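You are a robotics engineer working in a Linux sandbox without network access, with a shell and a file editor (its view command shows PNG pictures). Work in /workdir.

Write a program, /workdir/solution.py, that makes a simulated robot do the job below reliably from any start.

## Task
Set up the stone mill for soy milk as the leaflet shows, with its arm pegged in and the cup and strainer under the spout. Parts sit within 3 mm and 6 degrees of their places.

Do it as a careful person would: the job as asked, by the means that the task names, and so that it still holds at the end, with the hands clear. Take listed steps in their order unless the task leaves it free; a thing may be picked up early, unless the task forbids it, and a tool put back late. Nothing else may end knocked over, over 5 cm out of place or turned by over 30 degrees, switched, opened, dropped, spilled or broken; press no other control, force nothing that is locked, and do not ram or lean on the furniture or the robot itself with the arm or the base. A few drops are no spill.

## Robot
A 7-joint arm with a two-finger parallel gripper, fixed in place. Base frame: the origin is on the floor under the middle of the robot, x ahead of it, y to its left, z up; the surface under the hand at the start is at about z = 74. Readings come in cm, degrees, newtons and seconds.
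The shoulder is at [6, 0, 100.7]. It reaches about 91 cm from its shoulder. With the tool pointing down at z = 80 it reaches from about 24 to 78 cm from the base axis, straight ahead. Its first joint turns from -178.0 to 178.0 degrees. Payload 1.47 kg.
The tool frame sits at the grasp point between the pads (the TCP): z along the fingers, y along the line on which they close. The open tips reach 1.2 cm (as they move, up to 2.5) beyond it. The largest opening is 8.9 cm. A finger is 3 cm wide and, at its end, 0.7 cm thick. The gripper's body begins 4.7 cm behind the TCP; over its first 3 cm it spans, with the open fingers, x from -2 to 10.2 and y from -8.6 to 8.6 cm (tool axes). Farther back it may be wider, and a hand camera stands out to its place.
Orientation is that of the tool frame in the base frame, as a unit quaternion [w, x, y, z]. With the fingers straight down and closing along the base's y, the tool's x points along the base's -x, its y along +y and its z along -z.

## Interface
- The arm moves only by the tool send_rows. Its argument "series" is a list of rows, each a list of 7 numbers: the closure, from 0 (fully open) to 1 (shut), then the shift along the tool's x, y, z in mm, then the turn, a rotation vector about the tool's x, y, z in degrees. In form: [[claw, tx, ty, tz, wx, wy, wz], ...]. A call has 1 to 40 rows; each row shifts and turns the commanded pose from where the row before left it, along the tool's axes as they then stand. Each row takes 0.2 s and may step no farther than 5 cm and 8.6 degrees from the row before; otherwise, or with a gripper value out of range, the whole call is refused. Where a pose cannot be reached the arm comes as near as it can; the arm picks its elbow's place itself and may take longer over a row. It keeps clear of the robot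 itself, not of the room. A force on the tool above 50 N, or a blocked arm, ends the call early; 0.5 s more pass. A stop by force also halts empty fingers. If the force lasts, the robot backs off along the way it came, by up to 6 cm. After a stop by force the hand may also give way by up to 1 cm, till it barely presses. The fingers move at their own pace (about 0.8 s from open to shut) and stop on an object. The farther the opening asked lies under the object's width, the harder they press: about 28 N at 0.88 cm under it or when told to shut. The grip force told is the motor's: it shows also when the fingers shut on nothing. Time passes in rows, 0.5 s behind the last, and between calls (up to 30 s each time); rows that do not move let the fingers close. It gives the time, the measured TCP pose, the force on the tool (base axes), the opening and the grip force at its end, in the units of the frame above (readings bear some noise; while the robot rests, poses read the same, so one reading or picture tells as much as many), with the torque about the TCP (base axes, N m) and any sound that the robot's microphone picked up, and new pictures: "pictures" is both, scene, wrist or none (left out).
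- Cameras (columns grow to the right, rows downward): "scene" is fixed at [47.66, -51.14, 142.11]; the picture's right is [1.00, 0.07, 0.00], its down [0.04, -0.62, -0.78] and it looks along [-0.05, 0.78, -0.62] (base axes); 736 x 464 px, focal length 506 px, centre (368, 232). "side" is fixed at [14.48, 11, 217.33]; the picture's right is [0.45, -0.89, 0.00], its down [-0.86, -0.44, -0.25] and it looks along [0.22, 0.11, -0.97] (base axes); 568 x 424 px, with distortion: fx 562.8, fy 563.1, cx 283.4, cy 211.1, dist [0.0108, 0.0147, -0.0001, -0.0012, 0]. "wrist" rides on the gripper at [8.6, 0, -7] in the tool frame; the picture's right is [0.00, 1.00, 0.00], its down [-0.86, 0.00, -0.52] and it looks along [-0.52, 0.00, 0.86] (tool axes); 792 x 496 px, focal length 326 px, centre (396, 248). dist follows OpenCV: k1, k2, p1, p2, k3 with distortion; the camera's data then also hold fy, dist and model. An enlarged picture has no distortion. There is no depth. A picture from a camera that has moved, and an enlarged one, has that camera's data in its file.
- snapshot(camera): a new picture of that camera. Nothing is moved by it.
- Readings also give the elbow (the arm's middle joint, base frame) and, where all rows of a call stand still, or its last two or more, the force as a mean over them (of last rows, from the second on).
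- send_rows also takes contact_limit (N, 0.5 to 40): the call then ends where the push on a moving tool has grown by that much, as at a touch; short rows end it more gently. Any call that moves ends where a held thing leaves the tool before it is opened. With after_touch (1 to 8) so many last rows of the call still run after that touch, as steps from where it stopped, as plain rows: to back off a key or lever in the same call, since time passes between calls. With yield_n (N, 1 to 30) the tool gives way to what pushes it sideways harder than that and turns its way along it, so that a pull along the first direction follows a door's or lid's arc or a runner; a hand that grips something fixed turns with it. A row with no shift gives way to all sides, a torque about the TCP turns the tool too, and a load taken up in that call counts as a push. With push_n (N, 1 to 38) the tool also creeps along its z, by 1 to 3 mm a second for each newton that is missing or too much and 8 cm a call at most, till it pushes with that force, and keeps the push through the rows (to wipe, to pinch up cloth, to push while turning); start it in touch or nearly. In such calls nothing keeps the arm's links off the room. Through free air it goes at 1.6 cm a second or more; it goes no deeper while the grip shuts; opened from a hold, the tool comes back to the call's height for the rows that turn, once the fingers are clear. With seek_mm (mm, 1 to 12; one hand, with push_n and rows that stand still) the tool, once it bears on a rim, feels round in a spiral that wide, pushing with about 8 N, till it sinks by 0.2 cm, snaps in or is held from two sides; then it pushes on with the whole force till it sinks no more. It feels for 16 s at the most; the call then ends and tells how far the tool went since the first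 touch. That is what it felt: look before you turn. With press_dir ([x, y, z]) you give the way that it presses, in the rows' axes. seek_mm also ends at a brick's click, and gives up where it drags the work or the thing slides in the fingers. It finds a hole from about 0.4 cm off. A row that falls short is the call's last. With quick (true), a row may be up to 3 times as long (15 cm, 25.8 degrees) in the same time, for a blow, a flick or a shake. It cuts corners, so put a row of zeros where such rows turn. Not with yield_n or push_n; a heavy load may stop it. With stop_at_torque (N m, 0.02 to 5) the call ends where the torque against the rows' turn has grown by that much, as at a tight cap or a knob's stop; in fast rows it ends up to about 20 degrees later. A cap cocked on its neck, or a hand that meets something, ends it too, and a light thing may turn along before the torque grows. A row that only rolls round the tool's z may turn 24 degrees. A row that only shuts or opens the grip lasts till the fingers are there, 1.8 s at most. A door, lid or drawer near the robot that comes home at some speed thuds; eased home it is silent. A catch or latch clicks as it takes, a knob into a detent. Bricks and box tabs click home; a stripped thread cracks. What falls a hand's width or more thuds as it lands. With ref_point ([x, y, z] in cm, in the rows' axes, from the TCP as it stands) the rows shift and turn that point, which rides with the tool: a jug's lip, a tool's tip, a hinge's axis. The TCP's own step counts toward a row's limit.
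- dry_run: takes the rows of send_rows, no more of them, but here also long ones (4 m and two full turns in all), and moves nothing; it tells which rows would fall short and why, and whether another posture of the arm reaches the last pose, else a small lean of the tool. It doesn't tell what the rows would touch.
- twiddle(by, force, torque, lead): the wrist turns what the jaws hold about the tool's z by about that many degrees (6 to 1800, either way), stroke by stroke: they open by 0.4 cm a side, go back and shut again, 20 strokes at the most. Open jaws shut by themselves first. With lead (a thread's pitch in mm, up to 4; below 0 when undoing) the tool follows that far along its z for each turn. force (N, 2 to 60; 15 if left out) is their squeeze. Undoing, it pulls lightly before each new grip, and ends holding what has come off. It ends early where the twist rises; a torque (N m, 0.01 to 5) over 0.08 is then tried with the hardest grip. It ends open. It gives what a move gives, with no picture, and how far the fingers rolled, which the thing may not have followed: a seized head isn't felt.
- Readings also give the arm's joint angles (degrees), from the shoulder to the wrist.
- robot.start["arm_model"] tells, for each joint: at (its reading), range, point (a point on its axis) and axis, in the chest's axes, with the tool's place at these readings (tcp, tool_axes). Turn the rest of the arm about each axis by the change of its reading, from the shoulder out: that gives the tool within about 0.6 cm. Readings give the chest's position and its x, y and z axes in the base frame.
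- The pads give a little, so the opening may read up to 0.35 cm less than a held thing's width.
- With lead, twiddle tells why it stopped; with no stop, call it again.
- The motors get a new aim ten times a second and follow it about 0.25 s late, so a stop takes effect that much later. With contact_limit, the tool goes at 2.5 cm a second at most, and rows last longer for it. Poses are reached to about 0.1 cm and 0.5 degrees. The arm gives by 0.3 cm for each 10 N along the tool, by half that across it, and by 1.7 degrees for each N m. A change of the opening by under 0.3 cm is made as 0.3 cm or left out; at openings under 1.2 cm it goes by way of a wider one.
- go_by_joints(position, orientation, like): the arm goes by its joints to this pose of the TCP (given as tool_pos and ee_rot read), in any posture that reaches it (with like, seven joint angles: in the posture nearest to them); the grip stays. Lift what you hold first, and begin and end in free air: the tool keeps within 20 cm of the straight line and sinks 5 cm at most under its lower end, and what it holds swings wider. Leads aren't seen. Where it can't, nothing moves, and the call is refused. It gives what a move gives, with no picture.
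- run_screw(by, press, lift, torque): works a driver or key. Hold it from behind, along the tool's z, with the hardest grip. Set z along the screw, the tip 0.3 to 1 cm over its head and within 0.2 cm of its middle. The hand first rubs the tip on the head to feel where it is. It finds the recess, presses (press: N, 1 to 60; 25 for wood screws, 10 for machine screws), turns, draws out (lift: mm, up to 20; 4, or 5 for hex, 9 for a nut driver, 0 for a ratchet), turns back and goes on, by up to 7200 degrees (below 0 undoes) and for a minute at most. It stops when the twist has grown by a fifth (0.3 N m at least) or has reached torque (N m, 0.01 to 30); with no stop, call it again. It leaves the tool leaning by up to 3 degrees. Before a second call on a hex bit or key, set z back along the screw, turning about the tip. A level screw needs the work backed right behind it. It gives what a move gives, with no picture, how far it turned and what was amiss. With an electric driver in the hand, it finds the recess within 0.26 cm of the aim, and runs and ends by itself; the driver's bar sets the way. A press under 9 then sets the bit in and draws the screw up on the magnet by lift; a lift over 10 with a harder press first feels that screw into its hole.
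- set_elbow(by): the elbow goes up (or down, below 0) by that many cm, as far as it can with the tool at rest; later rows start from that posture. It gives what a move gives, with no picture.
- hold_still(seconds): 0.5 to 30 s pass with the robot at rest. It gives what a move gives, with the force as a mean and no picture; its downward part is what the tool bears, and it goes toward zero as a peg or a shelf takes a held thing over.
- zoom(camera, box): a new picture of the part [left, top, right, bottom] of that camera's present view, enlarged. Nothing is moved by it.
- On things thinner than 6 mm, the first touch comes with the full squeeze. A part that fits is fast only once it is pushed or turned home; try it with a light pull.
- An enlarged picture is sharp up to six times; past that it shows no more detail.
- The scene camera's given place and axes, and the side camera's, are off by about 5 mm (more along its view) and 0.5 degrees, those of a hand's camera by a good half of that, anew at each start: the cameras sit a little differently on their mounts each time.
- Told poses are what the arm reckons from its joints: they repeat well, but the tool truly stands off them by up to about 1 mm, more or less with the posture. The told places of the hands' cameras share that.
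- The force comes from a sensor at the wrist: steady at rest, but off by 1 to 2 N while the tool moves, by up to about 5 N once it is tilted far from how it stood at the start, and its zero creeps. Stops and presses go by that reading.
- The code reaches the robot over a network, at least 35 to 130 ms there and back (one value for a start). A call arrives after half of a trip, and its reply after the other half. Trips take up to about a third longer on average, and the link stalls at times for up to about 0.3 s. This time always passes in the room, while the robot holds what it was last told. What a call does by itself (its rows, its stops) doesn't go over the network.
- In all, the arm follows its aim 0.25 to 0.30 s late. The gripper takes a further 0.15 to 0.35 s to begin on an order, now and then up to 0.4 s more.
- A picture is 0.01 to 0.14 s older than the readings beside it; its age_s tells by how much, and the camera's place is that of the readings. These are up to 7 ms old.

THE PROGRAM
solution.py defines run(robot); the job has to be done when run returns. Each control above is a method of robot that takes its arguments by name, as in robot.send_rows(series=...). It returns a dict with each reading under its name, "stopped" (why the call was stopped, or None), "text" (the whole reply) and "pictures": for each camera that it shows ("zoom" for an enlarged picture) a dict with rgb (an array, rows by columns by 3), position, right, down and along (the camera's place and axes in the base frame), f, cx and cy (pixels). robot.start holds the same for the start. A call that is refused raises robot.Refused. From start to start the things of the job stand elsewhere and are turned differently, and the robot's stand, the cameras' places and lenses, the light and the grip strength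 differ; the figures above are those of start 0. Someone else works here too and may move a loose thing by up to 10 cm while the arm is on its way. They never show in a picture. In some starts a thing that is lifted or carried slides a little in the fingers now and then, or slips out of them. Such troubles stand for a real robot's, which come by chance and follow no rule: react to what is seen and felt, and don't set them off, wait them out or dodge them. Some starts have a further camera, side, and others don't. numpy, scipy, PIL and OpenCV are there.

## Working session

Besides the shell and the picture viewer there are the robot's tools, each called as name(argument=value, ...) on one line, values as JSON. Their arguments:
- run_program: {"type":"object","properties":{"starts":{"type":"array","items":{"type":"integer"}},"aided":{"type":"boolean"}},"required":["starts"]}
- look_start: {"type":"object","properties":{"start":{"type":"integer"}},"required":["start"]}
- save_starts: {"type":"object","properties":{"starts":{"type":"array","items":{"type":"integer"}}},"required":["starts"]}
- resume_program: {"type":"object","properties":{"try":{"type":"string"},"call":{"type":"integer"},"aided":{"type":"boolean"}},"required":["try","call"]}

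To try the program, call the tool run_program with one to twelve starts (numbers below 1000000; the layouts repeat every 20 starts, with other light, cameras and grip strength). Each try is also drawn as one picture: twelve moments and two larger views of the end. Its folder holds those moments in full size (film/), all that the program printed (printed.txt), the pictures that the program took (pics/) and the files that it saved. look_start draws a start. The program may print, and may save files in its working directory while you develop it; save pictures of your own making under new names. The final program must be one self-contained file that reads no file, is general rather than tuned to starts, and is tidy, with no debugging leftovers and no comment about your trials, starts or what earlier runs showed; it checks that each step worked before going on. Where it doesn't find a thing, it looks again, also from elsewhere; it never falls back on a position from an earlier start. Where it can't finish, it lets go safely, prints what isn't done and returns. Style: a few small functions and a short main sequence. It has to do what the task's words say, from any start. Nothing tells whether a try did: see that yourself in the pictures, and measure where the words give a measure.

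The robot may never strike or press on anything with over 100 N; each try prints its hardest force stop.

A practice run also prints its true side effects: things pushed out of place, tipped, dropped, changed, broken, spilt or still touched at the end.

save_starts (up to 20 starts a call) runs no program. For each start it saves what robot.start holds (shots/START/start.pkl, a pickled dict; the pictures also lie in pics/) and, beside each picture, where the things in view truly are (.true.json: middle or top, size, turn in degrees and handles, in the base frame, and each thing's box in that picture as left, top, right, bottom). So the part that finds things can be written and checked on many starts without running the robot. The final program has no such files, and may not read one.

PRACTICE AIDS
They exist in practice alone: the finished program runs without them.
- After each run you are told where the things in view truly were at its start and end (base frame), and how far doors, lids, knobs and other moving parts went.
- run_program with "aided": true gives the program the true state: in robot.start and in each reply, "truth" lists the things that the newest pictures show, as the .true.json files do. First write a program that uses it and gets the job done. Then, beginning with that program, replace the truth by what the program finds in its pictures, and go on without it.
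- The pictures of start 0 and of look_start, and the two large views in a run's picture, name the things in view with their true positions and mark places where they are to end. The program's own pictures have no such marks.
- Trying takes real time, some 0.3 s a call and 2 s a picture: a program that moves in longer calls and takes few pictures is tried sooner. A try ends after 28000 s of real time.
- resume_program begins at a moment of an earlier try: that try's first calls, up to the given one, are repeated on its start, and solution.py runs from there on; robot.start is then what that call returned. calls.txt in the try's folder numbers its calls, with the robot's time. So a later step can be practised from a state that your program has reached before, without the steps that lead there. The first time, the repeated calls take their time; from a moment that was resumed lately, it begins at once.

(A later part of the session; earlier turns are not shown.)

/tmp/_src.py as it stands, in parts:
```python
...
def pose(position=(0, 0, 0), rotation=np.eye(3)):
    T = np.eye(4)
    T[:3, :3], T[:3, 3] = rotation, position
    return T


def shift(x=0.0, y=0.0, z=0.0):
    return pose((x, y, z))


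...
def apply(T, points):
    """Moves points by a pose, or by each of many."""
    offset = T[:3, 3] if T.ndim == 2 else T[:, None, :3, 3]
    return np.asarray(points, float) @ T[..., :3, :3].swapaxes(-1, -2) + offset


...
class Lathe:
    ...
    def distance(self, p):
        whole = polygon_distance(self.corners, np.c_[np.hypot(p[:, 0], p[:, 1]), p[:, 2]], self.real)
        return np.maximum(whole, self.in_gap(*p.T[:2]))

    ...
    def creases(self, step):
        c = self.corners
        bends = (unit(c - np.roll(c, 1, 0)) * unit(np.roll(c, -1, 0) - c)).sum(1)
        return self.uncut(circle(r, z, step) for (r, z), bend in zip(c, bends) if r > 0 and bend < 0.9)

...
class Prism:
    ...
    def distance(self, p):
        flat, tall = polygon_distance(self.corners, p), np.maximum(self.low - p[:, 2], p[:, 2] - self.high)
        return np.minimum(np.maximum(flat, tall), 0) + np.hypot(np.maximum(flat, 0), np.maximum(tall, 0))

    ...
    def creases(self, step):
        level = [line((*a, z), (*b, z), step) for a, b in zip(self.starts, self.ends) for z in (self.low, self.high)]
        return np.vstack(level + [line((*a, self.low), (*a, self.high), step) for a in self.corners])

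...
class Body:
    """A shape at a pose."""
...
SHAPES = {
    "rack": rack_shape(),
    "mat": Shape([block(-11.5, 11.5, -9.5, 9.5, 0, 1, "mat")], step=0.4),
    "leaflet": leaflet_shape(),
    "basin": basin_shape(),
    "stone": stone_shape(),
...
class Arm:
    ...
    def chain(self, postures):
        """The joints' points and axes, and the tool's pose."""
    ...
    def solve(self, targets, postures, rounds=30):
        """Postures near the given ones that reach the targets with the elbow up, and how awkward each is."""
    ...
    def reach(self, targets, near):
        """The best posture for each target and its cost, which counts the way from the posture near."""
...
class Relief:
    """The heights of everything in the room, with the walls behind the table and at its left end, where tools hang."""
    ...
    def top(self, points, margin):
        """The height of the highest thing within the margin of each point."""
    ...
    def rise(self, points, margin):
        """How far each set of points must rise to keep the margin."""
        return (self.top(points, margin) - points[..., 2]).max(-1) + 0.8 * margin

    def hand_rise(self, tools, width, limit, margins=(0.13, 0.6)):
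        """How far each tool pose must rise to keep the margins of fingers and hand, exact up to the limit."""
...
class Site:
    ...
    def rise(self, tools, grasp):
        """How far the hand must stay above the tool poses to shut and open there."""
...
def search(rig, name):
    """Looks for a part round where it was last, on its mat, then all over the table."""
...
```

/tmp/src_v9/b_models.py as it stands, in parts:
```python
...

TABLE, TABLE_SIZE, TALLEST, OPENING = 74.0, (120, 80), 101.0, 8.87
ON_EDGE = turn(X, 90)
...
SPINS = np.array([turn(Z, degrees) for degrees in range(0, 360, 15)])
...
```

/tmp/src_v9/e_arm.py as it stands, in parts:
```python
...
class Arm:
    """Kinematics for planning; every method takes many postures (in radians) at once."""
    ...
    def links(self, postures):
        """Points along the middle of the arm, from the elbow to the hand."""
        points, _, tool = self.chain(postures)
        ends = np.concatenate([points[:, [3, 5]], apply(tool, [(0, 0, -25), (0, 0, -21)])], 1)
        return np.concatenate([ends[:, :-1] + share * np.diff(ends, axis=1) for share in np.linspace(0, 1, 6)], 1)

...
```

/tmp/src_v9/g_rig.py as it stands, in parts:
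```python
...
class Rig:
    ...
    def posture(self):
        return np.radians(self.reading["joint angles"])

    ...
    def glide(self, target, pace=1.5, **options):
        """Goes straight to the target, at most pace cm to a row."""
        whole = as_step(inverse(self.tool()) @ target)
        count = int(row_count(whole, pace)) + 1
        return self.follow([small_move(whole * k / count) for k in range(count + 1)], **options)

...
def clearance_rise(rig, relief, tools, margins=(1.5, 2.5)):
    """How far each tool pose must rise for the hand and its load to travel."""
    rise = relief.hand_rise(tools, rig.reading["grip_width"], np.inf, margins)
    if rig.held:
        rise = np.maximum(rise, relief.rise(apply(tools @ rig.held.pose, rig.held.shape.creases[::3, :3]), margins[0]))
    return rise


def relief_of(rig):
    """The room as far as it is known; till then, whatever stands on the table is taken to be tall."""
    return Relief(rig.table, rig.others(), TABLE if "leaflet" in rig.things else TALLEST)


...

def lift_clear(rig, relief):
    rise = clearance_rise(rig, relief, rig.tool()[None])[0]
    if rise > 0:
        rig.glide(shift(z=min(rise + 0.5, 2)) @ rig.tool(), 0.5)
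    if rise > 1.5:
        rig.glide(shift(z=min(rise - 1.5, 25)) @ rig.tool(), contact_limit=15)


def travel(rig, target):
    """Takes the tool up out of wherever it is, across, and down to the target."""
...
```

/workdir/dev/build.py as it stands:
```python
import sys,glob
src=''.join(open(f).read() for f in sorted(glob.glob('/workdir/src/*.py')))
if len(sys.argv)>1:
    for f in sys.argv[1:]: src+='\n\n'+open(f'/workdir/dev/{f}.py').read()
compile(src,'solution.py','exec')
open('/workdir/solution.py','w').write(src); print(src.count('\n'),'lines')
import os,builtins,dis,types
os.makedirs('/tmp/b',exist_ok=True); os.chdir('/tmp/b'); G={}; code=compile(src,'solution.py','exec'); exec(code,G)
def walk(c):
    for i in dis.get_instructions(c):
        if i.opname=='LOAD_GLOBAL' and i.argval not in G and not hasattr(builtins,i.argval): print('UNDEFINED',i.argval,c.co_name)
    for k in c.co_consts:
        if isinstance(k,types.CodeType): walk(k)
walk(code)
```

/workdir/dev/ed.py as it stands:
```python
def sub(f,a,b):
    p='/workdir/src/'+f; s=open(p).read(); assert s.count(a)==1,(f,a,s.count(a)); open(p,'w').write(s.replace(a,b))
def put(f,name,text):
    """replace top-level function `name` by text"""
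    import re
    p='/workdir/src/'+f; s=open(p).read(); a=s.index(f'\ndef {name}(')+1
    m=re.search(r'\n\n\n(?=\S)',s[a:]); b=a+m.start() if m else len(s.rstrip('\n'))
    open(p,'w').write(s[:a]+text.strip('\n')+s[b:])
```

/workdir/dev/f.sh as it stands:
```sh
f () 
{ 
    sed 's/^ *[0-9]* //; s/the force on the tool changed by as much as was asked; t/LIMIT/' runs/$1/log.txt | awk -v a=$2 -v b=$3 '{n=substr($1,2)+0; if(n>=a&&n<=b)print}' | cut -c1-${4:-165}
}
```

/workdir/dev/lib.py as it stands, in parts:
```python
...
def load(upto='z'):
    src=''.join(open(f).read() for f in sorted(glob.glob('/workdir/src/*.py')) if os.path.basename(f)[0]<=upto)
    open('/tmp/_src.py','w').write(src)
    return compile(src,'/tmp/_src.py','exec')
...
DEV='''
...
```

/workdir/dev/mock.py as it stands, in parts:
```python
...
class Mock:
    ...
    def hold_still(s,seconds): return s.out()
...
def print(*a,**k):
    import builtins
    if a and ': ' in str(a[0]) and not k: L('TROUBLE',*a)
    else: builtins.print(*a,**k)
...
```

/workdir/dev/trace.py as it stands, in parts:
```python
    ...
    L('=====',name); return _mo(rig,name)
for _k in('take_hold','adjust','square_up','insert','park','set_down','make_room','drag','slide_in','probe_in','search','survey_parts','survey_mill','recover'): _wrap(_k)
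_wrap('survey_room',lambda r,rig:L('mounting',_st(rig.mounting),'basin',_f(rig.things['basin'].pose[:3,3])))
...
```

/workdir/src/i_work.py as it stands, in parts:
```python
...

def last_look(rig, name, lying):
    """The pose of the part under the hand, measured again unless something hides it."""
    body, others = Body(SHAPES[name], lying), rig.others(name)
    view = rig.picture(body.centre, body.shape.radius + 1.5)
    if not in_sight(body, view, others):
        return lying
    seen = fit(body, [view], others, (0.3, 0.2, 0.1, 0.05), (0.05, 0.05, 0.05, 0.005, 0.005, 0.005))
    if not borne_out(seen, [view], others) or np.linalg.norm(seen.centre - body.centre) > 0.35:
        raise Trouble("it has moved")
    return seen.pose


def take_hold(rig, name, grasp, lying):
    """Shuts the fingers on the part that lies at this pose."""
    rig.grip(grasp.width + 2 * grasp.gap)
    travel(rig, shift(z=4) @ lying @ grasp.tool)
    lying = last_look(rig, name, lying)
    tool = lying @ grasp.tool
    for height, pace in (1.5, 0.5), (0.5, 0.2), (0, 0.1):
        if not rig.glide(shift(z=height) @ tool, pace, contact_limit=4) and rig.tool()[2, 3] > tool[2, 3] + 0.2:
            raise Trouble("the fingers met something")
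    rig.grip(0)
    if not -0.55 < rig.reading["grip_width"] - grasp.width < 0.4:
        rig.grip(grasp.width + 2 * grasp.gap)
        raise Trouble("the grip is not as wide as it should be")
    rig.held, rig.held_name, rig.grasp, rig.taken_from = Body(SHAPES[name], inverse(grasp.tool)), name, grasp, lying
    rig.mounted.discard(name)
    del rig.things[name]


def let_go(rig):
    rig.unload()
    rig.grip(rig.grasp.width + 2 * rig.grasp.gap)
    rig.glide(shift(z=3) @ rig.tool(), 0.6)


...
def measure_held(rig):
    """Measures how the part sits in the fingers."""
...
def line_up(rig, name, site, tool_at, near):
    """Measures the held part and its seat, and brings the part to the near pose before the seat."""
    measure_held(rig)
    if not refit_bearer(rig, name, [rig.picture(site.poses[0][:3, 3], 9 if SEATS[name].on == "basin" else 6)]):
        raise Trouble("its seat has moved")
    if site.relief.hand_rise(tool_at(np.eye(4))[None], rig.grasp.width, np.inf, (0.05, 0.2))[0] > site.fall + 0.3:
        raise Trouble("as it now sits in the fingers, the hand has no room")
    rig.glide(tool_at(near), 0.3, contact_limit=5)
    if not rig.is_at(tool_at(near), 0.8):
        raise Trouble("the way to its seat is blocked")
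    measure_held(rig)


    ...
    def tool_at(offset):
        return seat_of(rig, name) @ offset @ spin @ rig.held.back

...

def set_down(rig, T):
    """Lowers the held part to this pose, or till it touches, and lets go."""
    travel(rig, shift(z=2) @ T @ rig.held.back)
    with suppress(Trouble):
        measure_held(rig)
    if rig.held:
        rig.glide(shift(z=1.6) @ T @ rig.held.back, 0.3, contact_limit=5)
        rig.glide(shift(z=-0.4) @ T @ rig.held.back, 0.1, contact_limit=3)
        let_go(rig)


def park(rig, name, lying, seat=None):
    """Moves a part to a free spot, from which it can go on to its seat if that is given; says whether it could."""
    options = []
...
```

View /workdir/runs/027_start1015/film.png

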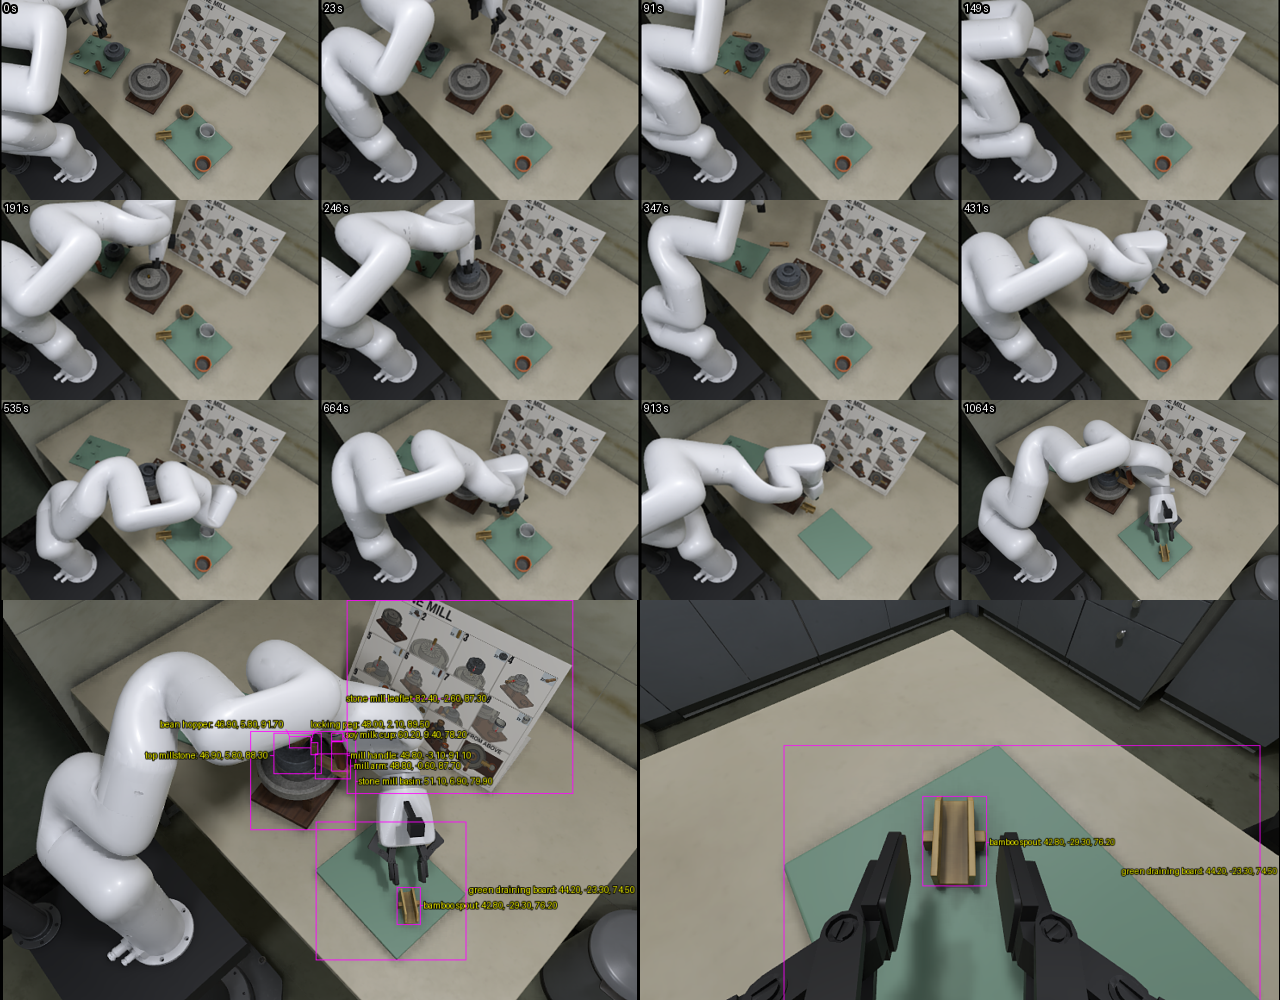

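```bash
cd /workdir; cat src/e_arm.py; cat > /tmp/t2.py <<'E'
exec(open('/workdir/dev/lib.py').read()); exec(load('z')); exec(DEV)
import re
R='/workdir/runs/027_start1015/'
st=pickle.load(open(R+'state_spout.pkl','rb'))
arm=Arm(dict(st['start'],**{'joint angles':[0]*7}))
rows=[]
for d in sorted(glob.glob('/workdir/runs/02[5-9]_start*')):
    for l in open(d+'/log.txt'):
        m=re.search(r'c(\d+) +swing off: from \[(.*?)\] asked \[(.*?)\] got \[(.*?)\] ?(HELD)?',l)
        if m:
            a,g=(np.radians(np.array(m[k].split(),float)) for k in (3,4))
            La,Lg=arm.links(np.array([a,g])); e=np.linalg.norm(La-Lg,axis=1)
            rows.append((e.max(),d[14:],m[1],m[5],m[3],m[4],(Lg-La)[e.argmax()].round(1),La[e.argmax()].round(0)))
print(len(rows))
for r in sorted(rows,key=lambda r:-r[0])[:25]: print('%.1f'%r[0],*r[1:])
E
python3 /tmp/t2.py
```

```text
# ---------------------------------------------------------------- the arm's joints

class Arm:
    """Kinematics for planning; every method takes many postures (in radians) at once."""

    def __init__(self, start):
        model = start["arm_model"]
        chest = rigid(pose(start["chest position"], np.transpose(start["chest axes"])))
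        self.at = np.radians(model["at"])
        self.low, self.high = np.radians(model["range"]).T
        self.low[5] = 0  # The wrist bends one way only, so that it never flips with a load.
        self.points, self.axes = apply(chest, model["point"]), unit(model["axis"] @ chest[:3, :3].T)
        self.tool = chest @ rigid(pose(model["tcp"], np.transpose(model["tool_axes"])))
        self.shoulder = self.points[0]

    def chain(self, postures):
        """The joints' points and axes, and the tool's pose."""
        T = np.tile(np.eye(4), (len(postures), 1, 1))
        points, axes = [], []
        for point, axis, change in zip(self.points, self.axes, (postures - self.at).T):
            points.append(T[:, :3, :3] @ point + T[:, :3, 3])
            axes.append(T[:, :3, :3] @ axis)
            joint = np.tile(np.eye(4), (len(postures), 1, 1))
            joint[:, :3, :3] = Rotation.from_rotvec(np.outer(change, axis)).as_matrix()
            joint[:, :3, 3] = point - joint[:, :3, :3] @ point
            T = T @ joint
        return np.stack(points, 1), np.stack(axes, 1), T @ self.tool

    def links(self, postures):
        """Points along the middle of the arm, from the elbow to the hand."""
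        points, _, tool = self.chain(postures)
        ends = np.concatenate([points[:, [3, 5]], apply(tool, [(0, 0, -25), (0, 0, -21)])], 1)
        return np.concatenate([ends[:, :-1] + share * np.diff(ends, axis=1) for share in np.linspace(0, 1, 6)], 1)

    def solve(self, targets, postures, rounds=30):
        """Postures near the given ones that reach the targets with the elbow up, and how awkward each is."""
        for left in range(rounds, -1, -1):
            points, axes, tool = self.chain(postures)
            miss = np.c_[(targets[:, :3, 3] - tool[:, :3, 3]) / 30,
                         Rotation.from_matrix(targets[:, :3, :3] @ tool[:, :3, :3].transpose(0, 2, 1)).as_rotvec()]
            J = np.concatenate([np.cross(axes, tool[:, None, :3, 3] - points) / 30, axes], 2).transpose(0, 2, 1)
            if left:
                inverted = np.linalg.solve(J @ J.transpose(0, 2, 1) + 1e-3 * np.eye(6), J).transpose(0, 2, 1)
                ease = np.clip(postures, self.low + 0.5, self.high - 0.5) - postures
                ease[:, 2] -= 0.3 * postures[:, 2]
                ease *= 0.5 * (left > 6)
                step = ease + (inverted @ (miss - (J @ ease[..., None])[..., 0])[..., None])[..., 0]
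                step /= np.maximum(1, abs(step).max(1, keepdims=True) / 0.5)
                postures = np.clip(postures + step, self.low + 0.1, self.high - 0.1)
        room = np.minimum(postures - self.low, self.high - postures).min(1)
        agility = np.linalg.svd(J, compute_uv=False)[:, -1]
        awkward = (np.interp(room, (0.1, 0.2, 0.45), (5, 1, 0)) + 12 * np.maximum(0.2 - agility, 0)
                   + 0.5 * postures[:, 2] ** 2 + 2 * np.maximum(abs(postures[:, 4]) - 1.8, 0)
                   + 3 * np.maximum(-0.5 - postures[:, 1], 0))
        return postures, np.where(abs(miss).max(1) < 0.003, awkward, np.inf)

    def reach(self, targets, near):
        """The best posture for each target and its cost, which counts the way from the posture near."""
        wrists = [(twist, bend, roll) for twist, bend in ((0, 1.2), (1.5, 1), (-1.5, 1)) for roll in (-1.7, 1.7)]
        headings = np.arctan2(*(targets[:, :2, 3] - self.shoulder[:2]).T[::-1])
        seeds = np.array([(heading, 0.3, 0, 1.8, *wrist) for heading in headings for wrist in wrists])
        found, cost = self.solve(np.repeat(targets, len(wrists), 0), seeds)
        cost = (cost + 0.08 * abs(found - near).sum(1)).reshape(len(targets), -1)
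        return found[cost.argmin(1) + len(wrists) * np.arange(len(targets))], cost.min(1)
487
17.3 027_start1003 402 HELD -5 -30 3 152 -8 70 148 -55 -46 48 151 21 75 120 [ 2.5 16.3 -5.1] [ -4.   1. 129.]
17.3 025_start703 414 HELD -6 -31 3 153 -8 71 148 -56 -46 48 152 21 75 119 [ 3.3 16.3 -4.9] [ -5.   1. 129.]
16.8 027_start1003 403 HELD -5 -28 3 155 -8 66 148 -55 -44 50 154 22 70 120 [ 2.1 15.9 -4.9] [ -3.   1. 129.]
15.7 025_start703 415 HELD -6 -29 3 155 -8 66 148 -53 -43 48 154 20 70 122 [ 2.2 15.  -4.3] [ -4.   1. 129.]
13.2 027_start1003 499 HELD -15 -41 6 157 4 64 150 -48 -50 35 155 28 71 129 [ 3.7 12.2 -3.4] [ -9.   4. 126.]
12.8 025_start703 463 HELD -15 -41 6 157 4 64 150 -47 -50 34 156 27 71 130 [ 3.4 11.9 -3.4] [ -9.   4. 126.]
11.5 025_start713 204 HELD 18 37 -1 97 74 107 -137 -18 48 47 99 51 85 -127 [  3.4 -10.5  -3.3] [ 27.   7. 121.]
11.4 025_start713 198 HELD 76 70 -0 3 1 107 84 76 48 1 43 1 88 84 [-1.1 -3.9 10.6] [ 13.  28. 106.]
11.2 025_start713 203 HELD 18 34 -1 97 75 107 -134 -20 44 49 100 53 86 -126 [  3.1 -10.4  -2.7] [ 26.   6. 122.]
10.4 025_start703 462 HELD -20 -34 5 157 4 57 101 -50 -41 35 156 25 62 82 [ 3.2  9.6 -2.3] [ -5.   5. 128.]
10.2 027_start1003 498 HELD -19 -34 5 157 3 57 101 -50 -40 34 156 24 62 83 [ 3.5  9.4 -2. ] [ -5.   4. 128.]
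9.8 026_start314 376 HELD -44 32 0 110 63 111 -146 -9 40 -43 108 76 130 -153 [ 6.6  6.9 -2.1] [ 20. -14. 123.]
9.5 025_start703 413 HELD -17 -25 2 148 -2 66 103 -55 -31 37 147 16 68 86 [ 3.2  8.8 -1.5] [ -1.   2. 129.]
9.4 025_start710 273 HELD 14 59 -1 65 74 116 -128 -12 68 47 68 39 96 -117 [ 1.7 -8.8 -2.9] [ 33.   7. 111.]
9.3 027_start1003 401 HELD -17 -24 2 147 -2 66 103 -55 -30 38 147 15 67 87 [ 3.1  8.7 -1.5] [ -1.   2. 130.]
9.1 025_start710 272 HELD 13 49 1 66 77 118 -117 -14 59 52 68 44 98 -108 [ 2.1 -8.3 -2.9] [ 31.   6. 116.]
8.7 027_start1018 201 HELD 75 56 -5 66 -69 113 125 99 65 -49 70 -39 95 115 [-8.   2.1 -2.8] [ 13.  26. 113.]
8.7 025_start717 673 HELD 17 11 4 122 61 48 -114 -40 22 67 125 40 35 -101 [ 2.8 -8.1 -1.4] [ 16.   3. 128.]
8.6 026_start50 273 HELD 14 33 -1 110 91 92 -142 -17 39 36 110 77 74 -140 [ 1.9 -8.2 -1.6] [ 26.   5. 122.]
8.5 025_start713 202 HELD 30 41 -1 79 60 107 -90 2 48 42 80 37 93 -79 [ 4.1 -7.2 -2. ] [ 26.  12. 119.]
8.3 027_start1010 556 HELD 3 33 -1 112 54 78 -148 -27 38 33 114 38 66 -138 [ 0.1 -8.2 -1.3] [ 26.   1. 122.]
8.2 027_start1013 204 HELD 19 37 -1 98 75 106 -137 -9 42 34 99 59 91 -131 [ 2.4 -7.7 -1.4] [ 27.   7. 121.]
8.1 026_start314 375 HELD -45 20 0 110 67 116 -134 -5 28 -47 108 78 132 -139 [ 5.9  5.3 -1.5] [ 17. -11. 126.]
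7.4 027_start1013 203 HELD 18 33 -1 98 75 107 -134 -10 38 35 100 61 92 -129 [ 2.2 -7.  -1.3] [ 25.   6. 122.]
7.4 026_start787 207 HELD -1 47 26 85 -61 11 44 21 42 1 91 -3 2 2 [-2.8  6.6  1.7] [ 31.   2. 117.]
```

```bash
cd /workdir; cat dev/res.sh dev/res.py; cat > /tmp/t3.py <<'E'
exec(open('/workdir/dev/lib.py').read()); exec(load('z')); exec(DEV)
R='/workdir/runs/027_start1015/'
st=pickle.load(open(R+'state_spout.pkl','rb'))
arm=Arm(st['start']); things={k:Body(SHAPES[k],T) for k,T in st['things'].items()}
rel=Relief(st['table'],[b for k,b in things.items() if k!='spout'])
for q in ([-18,28,2,114,-46,67,142],[0,29,-18,115,-38,62,137]):
    L=arm.links(np.radians([q]))[0]
    print([round(rel.rise(L[None],m)[0],1) for m in (7.5,6)], min((b.distance(L,30).min().round(1),k) for k,b in things.items()), arm.chain(np.radians([q]))[0][0,3].round(1))
E
python3 /tmp/t3.py
```

```text
#!/bin/bash
# usage: res.sh rundir first_part [n parts]  -> builds a resume solution and prints the call number
cd /workdir
echo "def run(robot): k=list(SEATS).index('$2'); _resume(robot,'/workdir/runs/$1/state_$2.pkl',list(SEATS)[k:k+${3:-9}],${4:-0})" > dev/res.py
python3 dev/build.py trace res
python3 -c "import pickle;print('call',pickle.load(open('/workdir/runs/$1/state_$2.pkl','rb'))['call'])"
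def run(robot): k=list(SEATS).index('spout'); _resume(robot,'/workdir/runs/023_start696/state_spout.pkl',list(SEATS)[k:k+1],467)
[np.float64(2.2), np.float64(-13.3)] (np.int64(10), 'handle') [ 23.5  -5.5 124.1]
[np.float64(2.2), np.float64(-7.0)] (np.int64(9), 'handle') [ 24.6  -1.6 123.9]
```

```bash
cd /workdir; cat > dev/res.py <<'E'
def run(robot):
    r=robot.hold_still(seconds=.5); print(r['text'])
    r=robot.set_elbow(by=1); print(r['text'])
    r=robot.set_elbow(by=3); print(r['text'])
E
python3 dev/build.py trace res
```

```text
2014 lines
```

resume_program(try="027_start1015", call=570, aided=true)

```text
start 1015: the program ran to its end; ended at 1067 s after 3 calls; force stops 0; side effects: none; picture: runs/028_start1015/film.png
truly, at the start (base frame, cm): stone mill basin middle [51.1, 6.9, 79.9], turned 15.0 degrees; brass pivot middle [33.2, 34.2, 74.6], turned 94.0 degrees; top millstone middle [49.3, 33.0, 77.5], turned 153.0 degrees; mill arm middle [52.4, 48.0, 74.7], turned 125.0 degrees; locking peg middle [35.6, 46.7, 75.6], turned 75.0 degrees; mill handle middle [37.9, 29.4, 78.6], turned -158.0 degrees; bean hopper middle [49.5, -13.5, 77.4], turned -114.0 degrees; soy milk cup middle [48.9, -24.7, 77.6], turned 167.0 degrees; pulp strainer middle [38.7, -31.8, 76.7], turned -114.0 degrees; bamboo spout middle [36.6, -13.6, 76.2], turned 142.0 degrees; green draining board middle [43.6, 37.7, 75.2], turned -68.0 degrees
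truly, at the end (base frame, cm): stone mill basin middle [51.1, 6.9, 79.9], turned 15.0 degrees; brass pivot middle [46.9, 5.7, 85.6], turned -6.0 degrees; top millstone middle [46.9, 5.8, 88.3], turned -75.0 degrees; mill arm middle [48.8, -0.6, 87.7], turned -72.0 degrees; locking peg middle [48.0, 2.1, 89.5], turned -148.0 degrees; mill handle middle [49.8, -3.1, 91.1], turned 153.0 degrees; bean hopper middle [46.9, 5.8, 91.7], turned -65.0 degrees; soy milk cup middle [60.2, 9.4, 78.2], turned -148.0 degrees; pulp strainer middle [60.2, 9.3, 80.3], turned 6.0 degrees; bamboo spout middle [42.8, -29.3, 76.2], turned -128.0 degrees; green draining board middle [44.2, -23.3, 74.5], turned -93.0 degrees; stone mill leaflet middle [82.4, -2.6, 87.3], turned -82.0 degrees
clock: 1064.8
tool_pos: [45.82, -25.38, 81.64]
ee_rot: [-0.458, -0.374, 0.775, -0.222]
wrist_force: [0.8, 0.0, -0.2]
mean force: [0.83, 0.0, -0.17]
wrist_torque: [-0.02, 0.09, -0.1]
grip_width: 4.2
grip_force: 0.0
joint angles: [7.4, 37.8, -20.0, 106.8, -41.5, 76.1, 141.3]
elbow: [27.9, 1.0, 120.78]
chest position: [-0.01, -0.01, 100.7]
chest axes: [[1.0, 0.0, 0.0], [0.0, 1.0, 0.0], [0.0, 0.0, 1.0]]
clock: 1065.8
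tool_pos: [45.81, -25.38, 81.64]
ee_rot: [-0.458, -0.374, 0.775, -0.222]
wrist_force: [0.9, 0.1, -0.2]
wrist_torque: [-0.03, 0.11, -0.11]
grip_width: 4.2
grip_force: 0.0
joint angles: [7.4, 37.8, -20.0, 106.8, -41.5, 76.1, 141.3]
elbow: [27.9, 1.0, 120.78]
chest position: [-0.01, -0.01, 100.7]
chest axes: [[1.0, 0.0, 0.0], [0.0, 1.0, 0.0], [0.0, 0.0, 1.0]]
clock: 1066.7
tool_pos: [45.81, -25.38, 81.64]
ee_rot: [-0.458, -0.374, 0.775, -0.222]
wrist_force: [0.9, 0.1, -0.1]
wrist_torque: [-0.03, 0.1, -0.11]
grip_width: 4.2
grip_force: 0.0
joint angles: [7.4, 37.8, -20.0, 106.8, -41.5, 76.1, 141.3]
elbow: [27.9, 1.0, 120.78]
out of reach, approached as far as the arm can: row 1
chest position: [-0.01, -0.01, 100.7]
chest axes: [[1.0, 0.0, 0.0], [0.0, 1.0, 0.0], [0.0, 0.0, 1.0]]
```

```bash
cd /workdir; cat >> /tmp/t3.py <<'E'
q=[7.4, 37.8, -20.0, 106.8, -41.5, 76.1, 141.3]
P=np.radians([q]); L=arm.links(P)[0]
print([round(rel.rise(L[None],m)[0],1) for m in (7.5,6,5)], min((b.distance(L,30.).min().round(1),k) for k,b in things.items()))
print(np.c_[L,rel.top(L,6),things['handle'].distance(L,30.)].round(1))
T=arm.chain(P)[2]; Q,c=arm.reach(T,P[0]); print(np.degrees(Q).round(),c,[round(rel.rise(arm.links(Q),m)[0],1) for m in (7.5,6,5)])
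Q,c=arm.reach(shift(z=-4)@T,P[0]); print(np.degrees(Q).round(),c,[round(rel.rise(arm.links(Q),m)[0],1) for m in (7.5,6,5)])
E
python3 /tmp/t3.py
```

```text
[np.float64(2.2), np.float64(-13.3)] (np.int64(10), 'handle') [ 23.5  -5.5 124.1]
[np.float64(2.2), np.float64(-7.0)] (np.int64(9), 'handle') [ 24.6  -1.6 123.9]
[np.float64(8.5), np.float64(2.3), np.float64(0.5)] (np.float64(6.6), 'handle')
[[ 27.9   1.  120.8  74.   30. ]
 [ 53.7  -7.7  98.7  94.2   6.6]
 [ 59.4  -8.2  93.6  75.    9.5]
 [ 33.1  -0.7 116.4  84.5  27.5]
 [ 54.9  -7.8  97.7  94.2   6.7]
 [ 59.   -8.7  93.3  75.    9.4]
 [ 38.2  -2.4 112.   89.3  20.9]
 [ 56.   -7.9  96.7  94.2   7.1]
 [ 58.5  -9.3  92.9  75.    9.3]
 [ 43.4  -4.2 107.5  94.2  14.5]
 [ 57.1  -8.   95.7  88.2   7.7]
 [ 58.1  -9.8  92.5  75.    9.2]
 [ 48.6  -5.9 103.1  94.2   9.1]
 [ 58.3  -8.1  94.7  75.    8.5]
 [ 57.7 -10.4  92.1  75.    9.2]
 [ 53.7  -7.7  98.7  94.2   6.6]
 [ 59.4  -8.2  93.6  75.    9.5]
 [ 57.2 -10.9  91.7  75.    9.3]]
[[ -7.  36.  -3. 106. -49.  82. 146.]] [0.07482711] [np.float64(8.5), np.float64(2.1), np.float64(0.3)]
[[ -6.  41.  -5. 105. -49.  79. 148.]] [0.07539736] [np.float64(12.5), np.float64(6.0), np.float64(4.1)]
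```

```bash
cd /workdir; cat > /tmp/e.py <<'E'
exec(open('/workdir/dev/ed.py').read())
sub('g_rig.py',"""def lift_clear(rig, relief):
    rise = clearance_rise(rig, relief, rig.tool()[None])[0]
""","""def lift_clear(rig, relief):
    rise = max(clearance_rise(rig, relief, rig.tool()[None])[0], relief.rise(rig.arm.links(rig.posture()[None]), 6)[0])
""")
sub('i_work.py',"""def take_hold(rig, name, grasp, lying):
""",'''def draw_out(rig):
    """Takes a held part that lies under the mill's bowl or arm out sideways, by the shortest way that the hand has."""
    mill = Relief(rig.table, [rig.things[name] for name in ("basin", *rig.mounted)])
    points = apply(rig.tool() @ rig.held.pose, rig.held.shape.creases[:, :3])
    if points[:, 2].min() > TABLE + 3 or mill.top(points, 0.2).max() < TABLE + BOWL:
        return
    relief, raised = relief_of(rig), shift(z=np.clip(TABLE + BOWL - 0.4 - points[:, 2].max(), 0.2, 1.8)) @ rig.tool()
    for length, way in product(range(1, 10), SPINS[:, :3, 0]):
        tools = np.array([pose(share * length * way) @ raised for share in (0.25, 0.5, 0.75, 1)])
        if mill.top(points + length * way, 0.9).max() < TABLE + BOWL and has_room(rig, relief, tools):
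            rig.taken_from = pose(length * way) @ rig.taken_from
            for tool in raised, tools[-1]:
                rig.glide(tool, 0.3, contact_limit=5)
            return


def take_hold(rig, name, grasp, lying):
''')
sub('i_work.py',"""    rig.mounted.discard(name)
    del rig.things[name]
""","""    rig.mounted.discard(name)
    del rig.things[name]
    draw_out(rig)
""")
sub('i_work.py',"""def last_look(rig, name, lying):
""",'''def has_room(rig, relief, tools, slack=0.3):
    """Whether the shut hand, if raised by the slack, and the arm's links have room at these poses near by."""
    postures = rig.arm.solve(tools, np.tile(rig.posture(), (len(tools), 1)), 6)[0]
    hand = relief.hand_rise(tools, rig.grasp.width, np.inf, (0.05, 0.2)) - slack
    return max(hand.max(), relief.rise(rig.arm.links(postures), 5).max()) < 0


def last_look(rig, name, lying):
''')
sub('i_work.py',"""    if site.relief.hand_rise(tool_at(np.eye(4))[None], rig.grasp.width, np.inf, (0.05, 0.2))[0] > site.fall + 0.3:
""","""    if not has_room(rig, site.relief, tool_at(np.eye(4))[None], site.fall + 0.3):
""")
put('i_work.py','set_down','''def set_down(rig, T):
    """Lowers the held part to this pose, as far as the hand has room to, or till it touches, and lets go."""
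    tool = T @ rig.held.back
    travel(rig, shift(z=2) @ tool)
    with suppress(Trouble):
        measure_held(rig)
    if rig.held:
        if has_room(rig, relief_of(rig), (T @ rig.held.back)[None]):
            tool = T @ rig.held.back
        rig.glide(shift(z=1.6) @ tool, 0.3, contact_limit=5)
        rig.glide(shift(z=-0.4) @ tool, 0.1, contact_limit=3)
        let_go(rig)
''')
sub('b_models.py',"TABLE, TABLE_SIZE, TALLEST, OPENING = 74.0, (120, 80), 101.0, 8.87","TABLE, TABLE_SIZE, TALLEST, BOWL, OPENING = 74.0, (120, 80), 101.0, 7.7, 8.87")
E
python3 /tmp/e.py; awk 'length>120' src/*.py; sed -n 1,60p dev/mock.py; cat dev/mix.py
```

```text
# kinematic dry run of the whole job: python3 dev/mock.py [-v] starts...
import sys; sys.path.insert(0,'/workdir/dev')
from lib import *
exec(load('z'))
import types
V='-v' in sys.argv; args=[a for a in sys.argv[1:] if a.lstrip('-').isdigit() and a[0]!='-']
LOG=[]
def L(*a):
    LOG.append(' '.join(map(str,a)))
    if V: print(*a,flush=True)
def _f(v,d=2): return '['+' '.join(f'{x:.{d}f}' for x in np.ravel(v))+']'
class Mock:
    class Refused(Exception): pass
    def __init__(s,start):
        s.start=start; s.arm=Arm(start); s.q=np.radians(start['joint angles']); s.w=8.87; s.obj=None; s.n=0; s.swings=[]; s.short=0
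    def out(s,stopped=None):
        T=s.arm.chain(s.q[None])[2][0]; x,y,z,w=Rotation.from_matrix(T[:3,:3]).as_quat(); s.n+=1
        return {'tool_pos':T[:3,3].tolist(),'ee_rot':[w,x,y,z],'joint angles':np.degrees(s.q).tolist(),'grip_width':s.w,'stopped':stopped,'wrist_force':[0,0,0],'grip_force':28,'text':''}
    def go_by_joints(s,position,orientation,like):
        s.swings.append((s.q,np.radians(like))); s.q=np.radians(like); return s.out()
    def hold_still(s,seconds): return s.out()
    def send_rows(s,series,**o):
        T=s.arm.chain(s.q[None])[2][0]
        for k,r in enumerate(series):
            T=T@small_move(np.r_[np.array(r[1:4])/10,np.radians(r[4:])])
            if k%4==3: s.q=s.arm.solve(T[None],s.q[None],2)[0][0]
        s.w=max(8.87*(1-series[-1][0]),s.obj or 0) if series[-1][0]>0.99 else 8.87*(1-series[-1][0])
        q,c=s.arm.solve(T[None],s.q[None],6)
        if not np.isfinite(c[0]): q,c=s.arm.solve(T[None],q,6)
        if not np.isfinite(c[0]): s.short+=1; L('SHORT',_f(T[:3,3],0),_f(np.degrees(q),0))
        s.q=q[0]; return s.out()
def picture(s,centre,radius):
    C=s.tool()@MOUNT
    return types.SimpleNamespace(camera=C,eye=C[:3,3],tool=s.tool(),hand=[None]+([Body(s.held.shape,s.tool()@s.held.pose)] if s.held else []))
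Rig.picture=picture
fit=lambda body,*a,**k: body
best_fit=lambda bodies,*a:(2,bodies[0])
polish=lambda name,best,*a:best
borne_out=lambda *a,**k:True
in_sight=lambda *a:True
identified=lambda *a:True
measured=lambda rig,name,*a:rig.things[name]
follow_mark=lambda *a:None
survey_mill=lambda rig:None
edge_support=lambda *a,**k:1
_th=take_hold
def take_hold(rig,name,grasp,lying):
    rig.robot.obj=grasp.width; L('take',name); _th(rig,name,grasp,lying)
_lg=let_go
def let_go(rig):
    n=rig.held_name; _lg(rig); b=rig.things[n]
    if np.linalg.norm((b.centre-apply(seat_of(rig,n),b.shape.centre))[:2])<.5 if SEATS[n].on in rig.things else False:
        rig.things[n]=Body(b.shape,pose(apply(seat_of(rig,n),b.shape.centre)-b.centre)@b.pose)
    else: rig.things[n]=Body(b.shape,shift(z=.3)@b.pose); L('PARKED',n)
_dr=drag
def drag(rig,name):
    rig.robot.obj=0; r=_dr(rig,name); L('TROUBLE drag',r)
    if r: rig.things[name]=Body(SHAPES[name],pose(2*rig.tool()[:3,0])@rig.things[name].pose)
    return r
_pl=plan
# mock on mixed layouts: python3 dev/mix.py [-v] seeds...
src=open('/workdir/dev/mock.py').read().split("if __name__=='__main__':")[0]
exec(src)
def drag(rig,name):
    rig.robot.obj=0; b=rig.things[name]; log=[]
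    _fo=Rig.follow
    def fo(s,poses,**o):
        if 'push_n' in o: log.append((poses[-1]-poses[0])[:3,3]); o={}
        return _fo(s,poses,**o)
    Rig.follow=fo
    try: r=_dr(rig,name)
    finally: Rig.follow=_fo
    L('TROUBLE drag',r)
    if r: rig.things[name]=Body(SHAPES[name],pose(.7*log[0])@b.pose)
    return r
def mixed(seed):
    R=np.random.default_rng(seed)
    while True:
        e,a,b,c=R.integers(0,20,4); rig=world(e); A,B,C=world(a),world(b),world(c); W=rig.things
        for src_,mat in (A,'rack'),(B,'mat'):
            W[mat]=Body(SHAPES[mat],rig.table@inverse(C.table)@C.things[mat].pose)
            for n in HOMES[mat]: W[n]=Body(SHAPES[n],W[mat].pose@src_.things[mat].back@src_.things[n].pose)
        W['basin']=W['basin'].turned(turn(Z,R.uniform(0,360)))
        gap=min(W['basin'].distance(W[n].skin()[:,:3]).min() for n in W if n!='basin')
        far=max(np.linalg.norm((W[n].centre-rig.arm.shoulder)[:2]) for n in SEATS)
        P=apply(inverse(rig.table),np.array([W[n].centre for n in SEATS]))
        if gap>1 and far<78 and P[:,0].min()>-51 and P[:,1].min()>-37: return rig,(e,a,b,c)
for i in map(int,args):
    LOG.clear(); rig,mix=mixed(i); t0=time.process_time(); res=[]
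    for n in SEATS:
        k=len(LOG); ok=True
        missing=lambda rig:[] if n in rig.mounted else [n]
        try: assemble(rig)
        except Trouble: ok=False
        odd=[l[8:] if 'TROUBLE' in l else l[:12] for l in LOG[k:] if l[:4] in('TROU','PARK','SHOR')]
        cost=[l.split()[3] for l in LOG[k:] if l.startswith('plan')]
        if odd or not ok or float(cost[0])>6: res.append(f'{n}{"" if ok else " FAILED"} {cost[:3]} {len(odd)} {odd[:3]}')
        if not ok: break
    print(i,*mix,f'{time.process_time()-t0:.0f}s {rig.robot.n} calls',*res,sep=' | ',flush=True)
```

```bash
cd /workdir; sed -i "s/for _k in('take_hold',/for _k in('draw_out','take_hold',/" dev/trace.py; dev/res.sh 027_start1015 spout 1 490
```

```text
2038 lines
call 468
```

resume_program(try="027_start1015", call=490, aided=true)

```text
start 1015: the program ran to its end; ended at 1163 s after 140 calls; force stops 0; side effects: none; picture: runs/029_start1015/film.png
truly, at the start (base frame, cm): stone mill basin middle [51.1, 6.9, 79.9], turned 15.0 degrees; brass pivot middle [33.2, 34.2, 74.6], turned 94.0 degrees; top millstone middle [49.3, 33.0, 77.5], turned 153.0 degrees; mill arm middle [52.4, 48.0, 74.7], turned 125.0 degrees; locking peg middle [35.6, 46.7, 75.6], turned 75.0 degrees; mill handle middle [37.9, 29.4, 78.6], turned -158.0 degrees; bean hopper middle [49.5, -13.5, 77.4], turned -114.0 degrees; soy milk cup middle [48.9, -24.7, 77.6], turned 167.0 degrees; pulp strainer middle [38.7, -31.8, 76.7], turned -114.0 degrees; bamboo spout middle [36.6, -13.6, 76.2], turned 142.0 degrees; green draining board middle [43.6, 37.7, 75.2], turned -68.0 degrees
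truly, at the end (base frame, cm): stone mill basin middle [51.1, 6.9, 79.9], turned 15.0 degrees; brass pivot middle [46.9, 5.8, 85.6], turned -4.0 degrees; top millstone middle [46.9, 5.9, 88.3], turned -75.0 degrees; mill arm middle [48.6, -0.5, 87.7], turned -75.0 degrees; locking peg middle [47.9, 2.3, 89.5], turned -150.0 degrees; mill handle middle [49.6, -3.9, 90.6], turned 158.0 degrees; bean hopper middle [46.9, 5.9, 91.7], turned -69.0 degrees; soy milk cup middle [60.2, 9.4, 78.2], turned -148.0 degrees; pulp strainer middle [60.2, 9.3, 80.3], turned 6.0 degrees; bamboo spout middle [56.0, 8.3, 84.3], turned 15.0 degrees; stone mill leaflet middle [82.4, -2.6, 87.3], turned -82.0 degrees; green draining board middle [44.2, -23.3, 74.5], turned -93.0 degrees
```

```bash
cd /workdir; . dev/f.sh; f 029_start1015 490 700 | grep -v "seen \(arm\|peg\|hopper\|strainer\|handle\)\|seated" | head -90; for s in 1010 1019 1008 1016; do grep -A6 "slipped out" runs/027_start$s/log.txt | grep "find" ; done
```

```text
c490 recover spout
c490  search spout
c490   survey_parts
c497    find spout 1.34 [47.1 -6.1 75.7]
c505   seen spout True col 0.91 edge 0.85 [47.01 -5.39 75.17] tilt 0.1 yaw 107.6 | truth[46.9 -5.5 75.2] 0 108.0
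c505  survey_mill
c511   swing off: from [14 -6 0 109 -3 87 -35] asked [34 -1 -1 105 -20 89 8] got [21 -1 11 105 -20 88 8] 
c515   swing off: from [48 5 4 101 -37 90 50] asked [16 2 2 99 -11 90 61] got [29 2 -12 99 -10 90 61] 
c516   swing off: from [29 2 -12 99 -10 90 61] asked [-17 -1 0 97 15 89 72] got [11 -1 -28 97 15 89 73] 
c518   seen basin True col 0.59 edge 0.66 [51.15 7.02 79.91] tilt 0.1 yaw 15.5 | truth[51.1 6.9 79.9] 0 15.0
c518 ===== spout
c531 seen spout True col 0.93 edge 0.83 [47.03 -5.38 75.18] tilt 0.5 yaw 107.6 | truth[46.9 -5.5 75.2] 0 108.0
c531 plan spout 2 30.00
c531 plan spout 1 2.19 g 1.18 w 2.6 gap 0.8 tilt 30 beta 30 at [-3.43 0.00 3.39]
c531 park spout
c531  plan spout 2 3.29 g 1.18 w 2.6 gap 0.8 tilt 30 beta 30 at [-3.43 0.00 3.39]
c531  plan spout 2 11.01 g 1.06 w 2.6 gap 0.8 tilt 15 beta 15 at [1.57 0.00 4.07]
c531  plan spout 2 30.00
c531  plan spout 2 30.00
c531  plan spout 2 30.00
c531  plan spout 2 30.00
c531  plan spout 2 30.00
c531  plan spout 2 3.21 g 1.18 w 2.6 gap 0.8 tilt 30 beta 30 at [-3.43 0.00 3.39]
c531  plan spout 2 2.04 g 1.09 w 2.6 gap 0.8 tilt 0 beta 0 at [3.75 0.00 2.58]
c531  plan spout 2 3.27 g 1.18 w 2.6 gap 0.8 tilt 30 beta 30 at [-3.43 0.00 3.39]
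c531  plan spout 2 11.13 g 1.06 w 2.6 gap 0.8 tilt 15 beta 15 at [1.57 0.00 4.07]
c531  plan spout 2 3.08 g 1.21 w 2.6 gap 0.8 tilt 45 beta 45 at [-3.70 0.00 3.11]
c531  plan spout 2 1.69 g 1.09 w 2.6 gap 0.8 tilt 0 beta 0 at [3.75 0.00 2.58]
c531  take_hold spout
c532   grip 4.2 -> 4.16 0.0 F [1.1 -0.4 -0.4]
c533   glide True miss [-0.5 -0.1 0.3] [0.0 0.0 0.0] F [1.0 -0.2 -0.6]
c544   seen spout True col 0.92 edge 0.87 [46.97 -5.38 75.20] tilt 0.5 yaw 107.6 | truth[46.9 -5.5 75.2] 0 108.0
c545   glide True miss [0.3 0.3 0.1] [-0.1 0.2 -0.0] F [0.5 -0.1 -0.7]
c546   glide True miss [-1.1 0.3 -0.4] [0.0 -0.5 0.0] F [0.4 -0.2 -0.4]
c547   glide True miss [0.3 0.5 -0.0] [0.0 0.2 -0.1] F [0.5 -0.4 -0.5]
c548   grip 0 -> 2.6 27.7 F [0.5 -0.2 -0.1]
c548   draw_out
c549    glide True miss [0.2 -0.4 -0.2] [-0.1 0.1 0.0] F [0.1 -0.6 -0.8]
c550    glide True miss [-0.1 -0.9 -0.4] [-0.1 0.1 0.0] F [0.6 -0.4 -0.9]
c550  set_down
c551   glide True miss [-0.2 0.5 -0.1] [0.1 0.1 0.0] F [0.4 -0.4 -0.6]
c554   swing off: from [-26 22 -2 106 17 87 -102] asked [-29 22 4 108 3 84 -53] got [-18 22 -9 108 7 84 -56] HELD
c555   swing off: from [-18 22 -9 108 7 84 -56] asked [-26 22 3 109 -8 81 -5] got [-8 22 -16 109 -2 81 -10] HELD
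c556   swing off: from [-8 22 -16 109 -2 81 -10] asked [-24 22 3 111 -20 78 42] got [1 23 -24 111 -11 76 35] HELD
c557   swing off: from [1 23 -24 111 -11 76 35] asked [-21 21 3 112 -32 76 90] got [11 25 -32 113 -20 70 80] HELD
c558   swing off: from [11 25 -32 113 -20 70 80] asked [-18 21 2 113 -44 73 137] got [22 27 -42 115 -28 64 126] HELD
c559   swing off: from [22 27 -42 115 -28 64 126] asked [-18 28 2 114 -46 67 142] got [19 34 -39 116 -25 57 128] HELD
c561   seen spout True col 0.86 edge 0.88 [42.37 -29.70 78.10] tilt 0.6 yaw -128.8 | truth[42.3 -29.7 78.2] 0 -129.0
c561   held moved [1.8 -0.1 5.4] [0.3 0.8 0.3] w 2.6
c562   glide True miss [0.0 0.1 -1.2] [-0.5 0.3 -0.2] F [0.2 -0.3 -0.3]
c563   ! send_rows contact_limit | wrist_force: [0.6, 0.0, -0.2] | stopped in row 19: LIMIT |
c564   glide False miss [0.0 -0.3 2.7] [0.2 -0.3 0.3] F [0.5 0.0 -0.5]
c565   grip 4.2 -> 4.2 0.0 F [0.5 0.1 -0.3]
c567 glide True miss [0.0 0.2 0.3] [0.0 0.0 0.0] F [0.5 0.1 -0.1]
c575 seen spout True col 0.92 edge 0.84 [42.78 -29.32 76.23] tilt 0.3 yaw -128.5 | truth[42.7 -29.4 76.2] 0 -128.0
c575 plan spout 2 1.75 g 1.13 w 2.6 gap 0.8 tilt 0 beta 0 at [3.75 0.00 2.80]
c575 take_hold spout
c576  grip 4.2 -> 4.2 0.1 F [1.0 -0.3 -0.1]
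c579  seen spout True col 0.93 edge 0.85 [42.80 -29.33 76.24] tilt 0.3 yaw -128.5 | truth[42.7 -29.4 76.2] 0 -128.0
c580  glide True miss [-0.6 -0.6 -0.1] [-0.2 -0.1 0.0] F [0.4 0.1 -0.2]
c581  glide True miss [1.1 0.8 -0.1] [-0.2 -0.1 0.0] F [0.4 0.3 -0.5]
c582  glide True miss [-0.3 0.2 0.4] [0.2 0.2 -0.5] F [0.8 -0.1 0.1]
c583  grip 0 -> 2.6 27.5 F [0.7 -0.3 0.0]
c583  draw_out
c583 insert spout
c584  glide True miss [-0.6 0.6 -0.3] [-0.0 0.1 0.0] F [1.0 -0.3 -0.5]
c587  swing off: from [-25 6 9 105 -1 69 41] asked [11 13 -1 96 0 71 -6] got [-15 15 28 96 -7 71 -0] HELD
c588  swing off: from [-15 15 28 96 -7 71 -0] asked [11 15 -1 103 0 62 -6] got [-15 17 27 103 -8 62 0] HELD
c591  seen spout True col 0.92 edge 0.84 [56.21 8.38 87.12] tilt 0.8 yaw 15.6 | truth[56.1 8.3 87.1] 0 16.0
c591  held moved [0.2 -0.0 0.2] [0.6 0.1 -0.1] w 2.6
c593  seen basin True col 0.58 edge 0.57 [51.18 7.01 79.90] tilt 0.1 yaw 15.5 | truth[51.1 6.9 79.9] 0 15.0
c593  seat moved [0.3 0.1 -0.0]mm[-0.0 -0.0 0.0]
c594  glide True miss [-0.0 -0.2 0.0] [0.1 -0.1 0.0] F [0.9 -0.4 -0.4]
c596  seen spout True col 0.93 edge 0.83 [56.02 8.34 86.48] tilt 0.2 yaw 15.6 | truth[55.9 8.3 86.4] 0 16.0
c596  held moved [0.1 -0.0 0.0] [0.0 -0.0 -0.0] w 2.6
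c596  probe_in
c597   glide True miss [0.0 0.0 0.3] [-0.4 0.4 0.2] F [0.9 0.0 -0.5]
c598   glide True miss [-0.2 -0.2 0.3] [0.2 -0.0 -0.3] F [0.6 -0.1 -0.8]
c599   glide True miss [-0.7 -0.3 -1.0] [0.2 -0.0 0.3] F [0.8 -0.5 -0.2]
c600   glide True miss [1.1 -0.2 2.3] [0.1 0.2 -0.3] F [-0.8 -0.9 3.0]
c601  grip 4.2 -> 4.2 0.1 F [0.6 -0.5 -0.5]
c603 glide True miss [-0.3 -0.3 -0.3] [0.0 0.0 0.0] F [0.7 -0.1 -0.4]
c610 swing off: from [-1 1 17 116 -11 59 -24] asked [11 0 5 118 -14 57 -67] got [-1 0 17 118 -14 56 -67] 
c611 swing off: from [-1 0 17 118 -14 56 -67] asked [15 -0 1 119 -17 55 -109] got [-0 -0 17 119 -17 55 -110] 
c613 seen spout True col 0.89 edge 0.88 [56.11 8.35 84.25] tilt 0.1 yaw 15.4 | truth[56.0 8.3 84.3] 0 15.0
c613 seen basin True col 0.62 edge 0.76 [51.15 6.99 79.87] tilt 0.1 yaw 15.5 | truth[51.1 6.9 79.9] 0 15.0
c613 seat moved [-0.4 -0.1 -0.3]mm[-0.0 0.0 0.0]
c613 survey_mill
c629  seen basin True col 0.60 edge 0.64 [51.15 7.03 79.88] tilt 0.1 yaw 15.6 | truth[51.1 6.9 79.9] 0 15.0
c629  seen spout True col 0.89 edge 0.78 [56.11 8.37 84.30] tilt 0.3 yaw 15.3 | truth[56.0 8.3 84.3] 0 15.0
 1035 c240    find peg 1.41 [28.1 77.8 74.6]
 1613 c512    find cup 1.10 [69.2 33.8 76.7]
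 1902 c678    find spout 1.55 [60.9 18.3 76.3]
  783 c157    find arm 1.55 [11.5 46.1 75.7]
 1533 c503    find spout 1.57 [49.8 15.1 76.3]
 1011 c256    find handle 1.88 [49.2 17.9 75.1]
  541 c74    find pivot 1.73 [29.7 44.9 75.6]
  962 c258    find peg 1.69 [3.9 56.3 74.3]
```

```bash
cd /workdir; dev/res.sh 027_start1015 spout 1 570
```

```text
2038 lines
call 468
```

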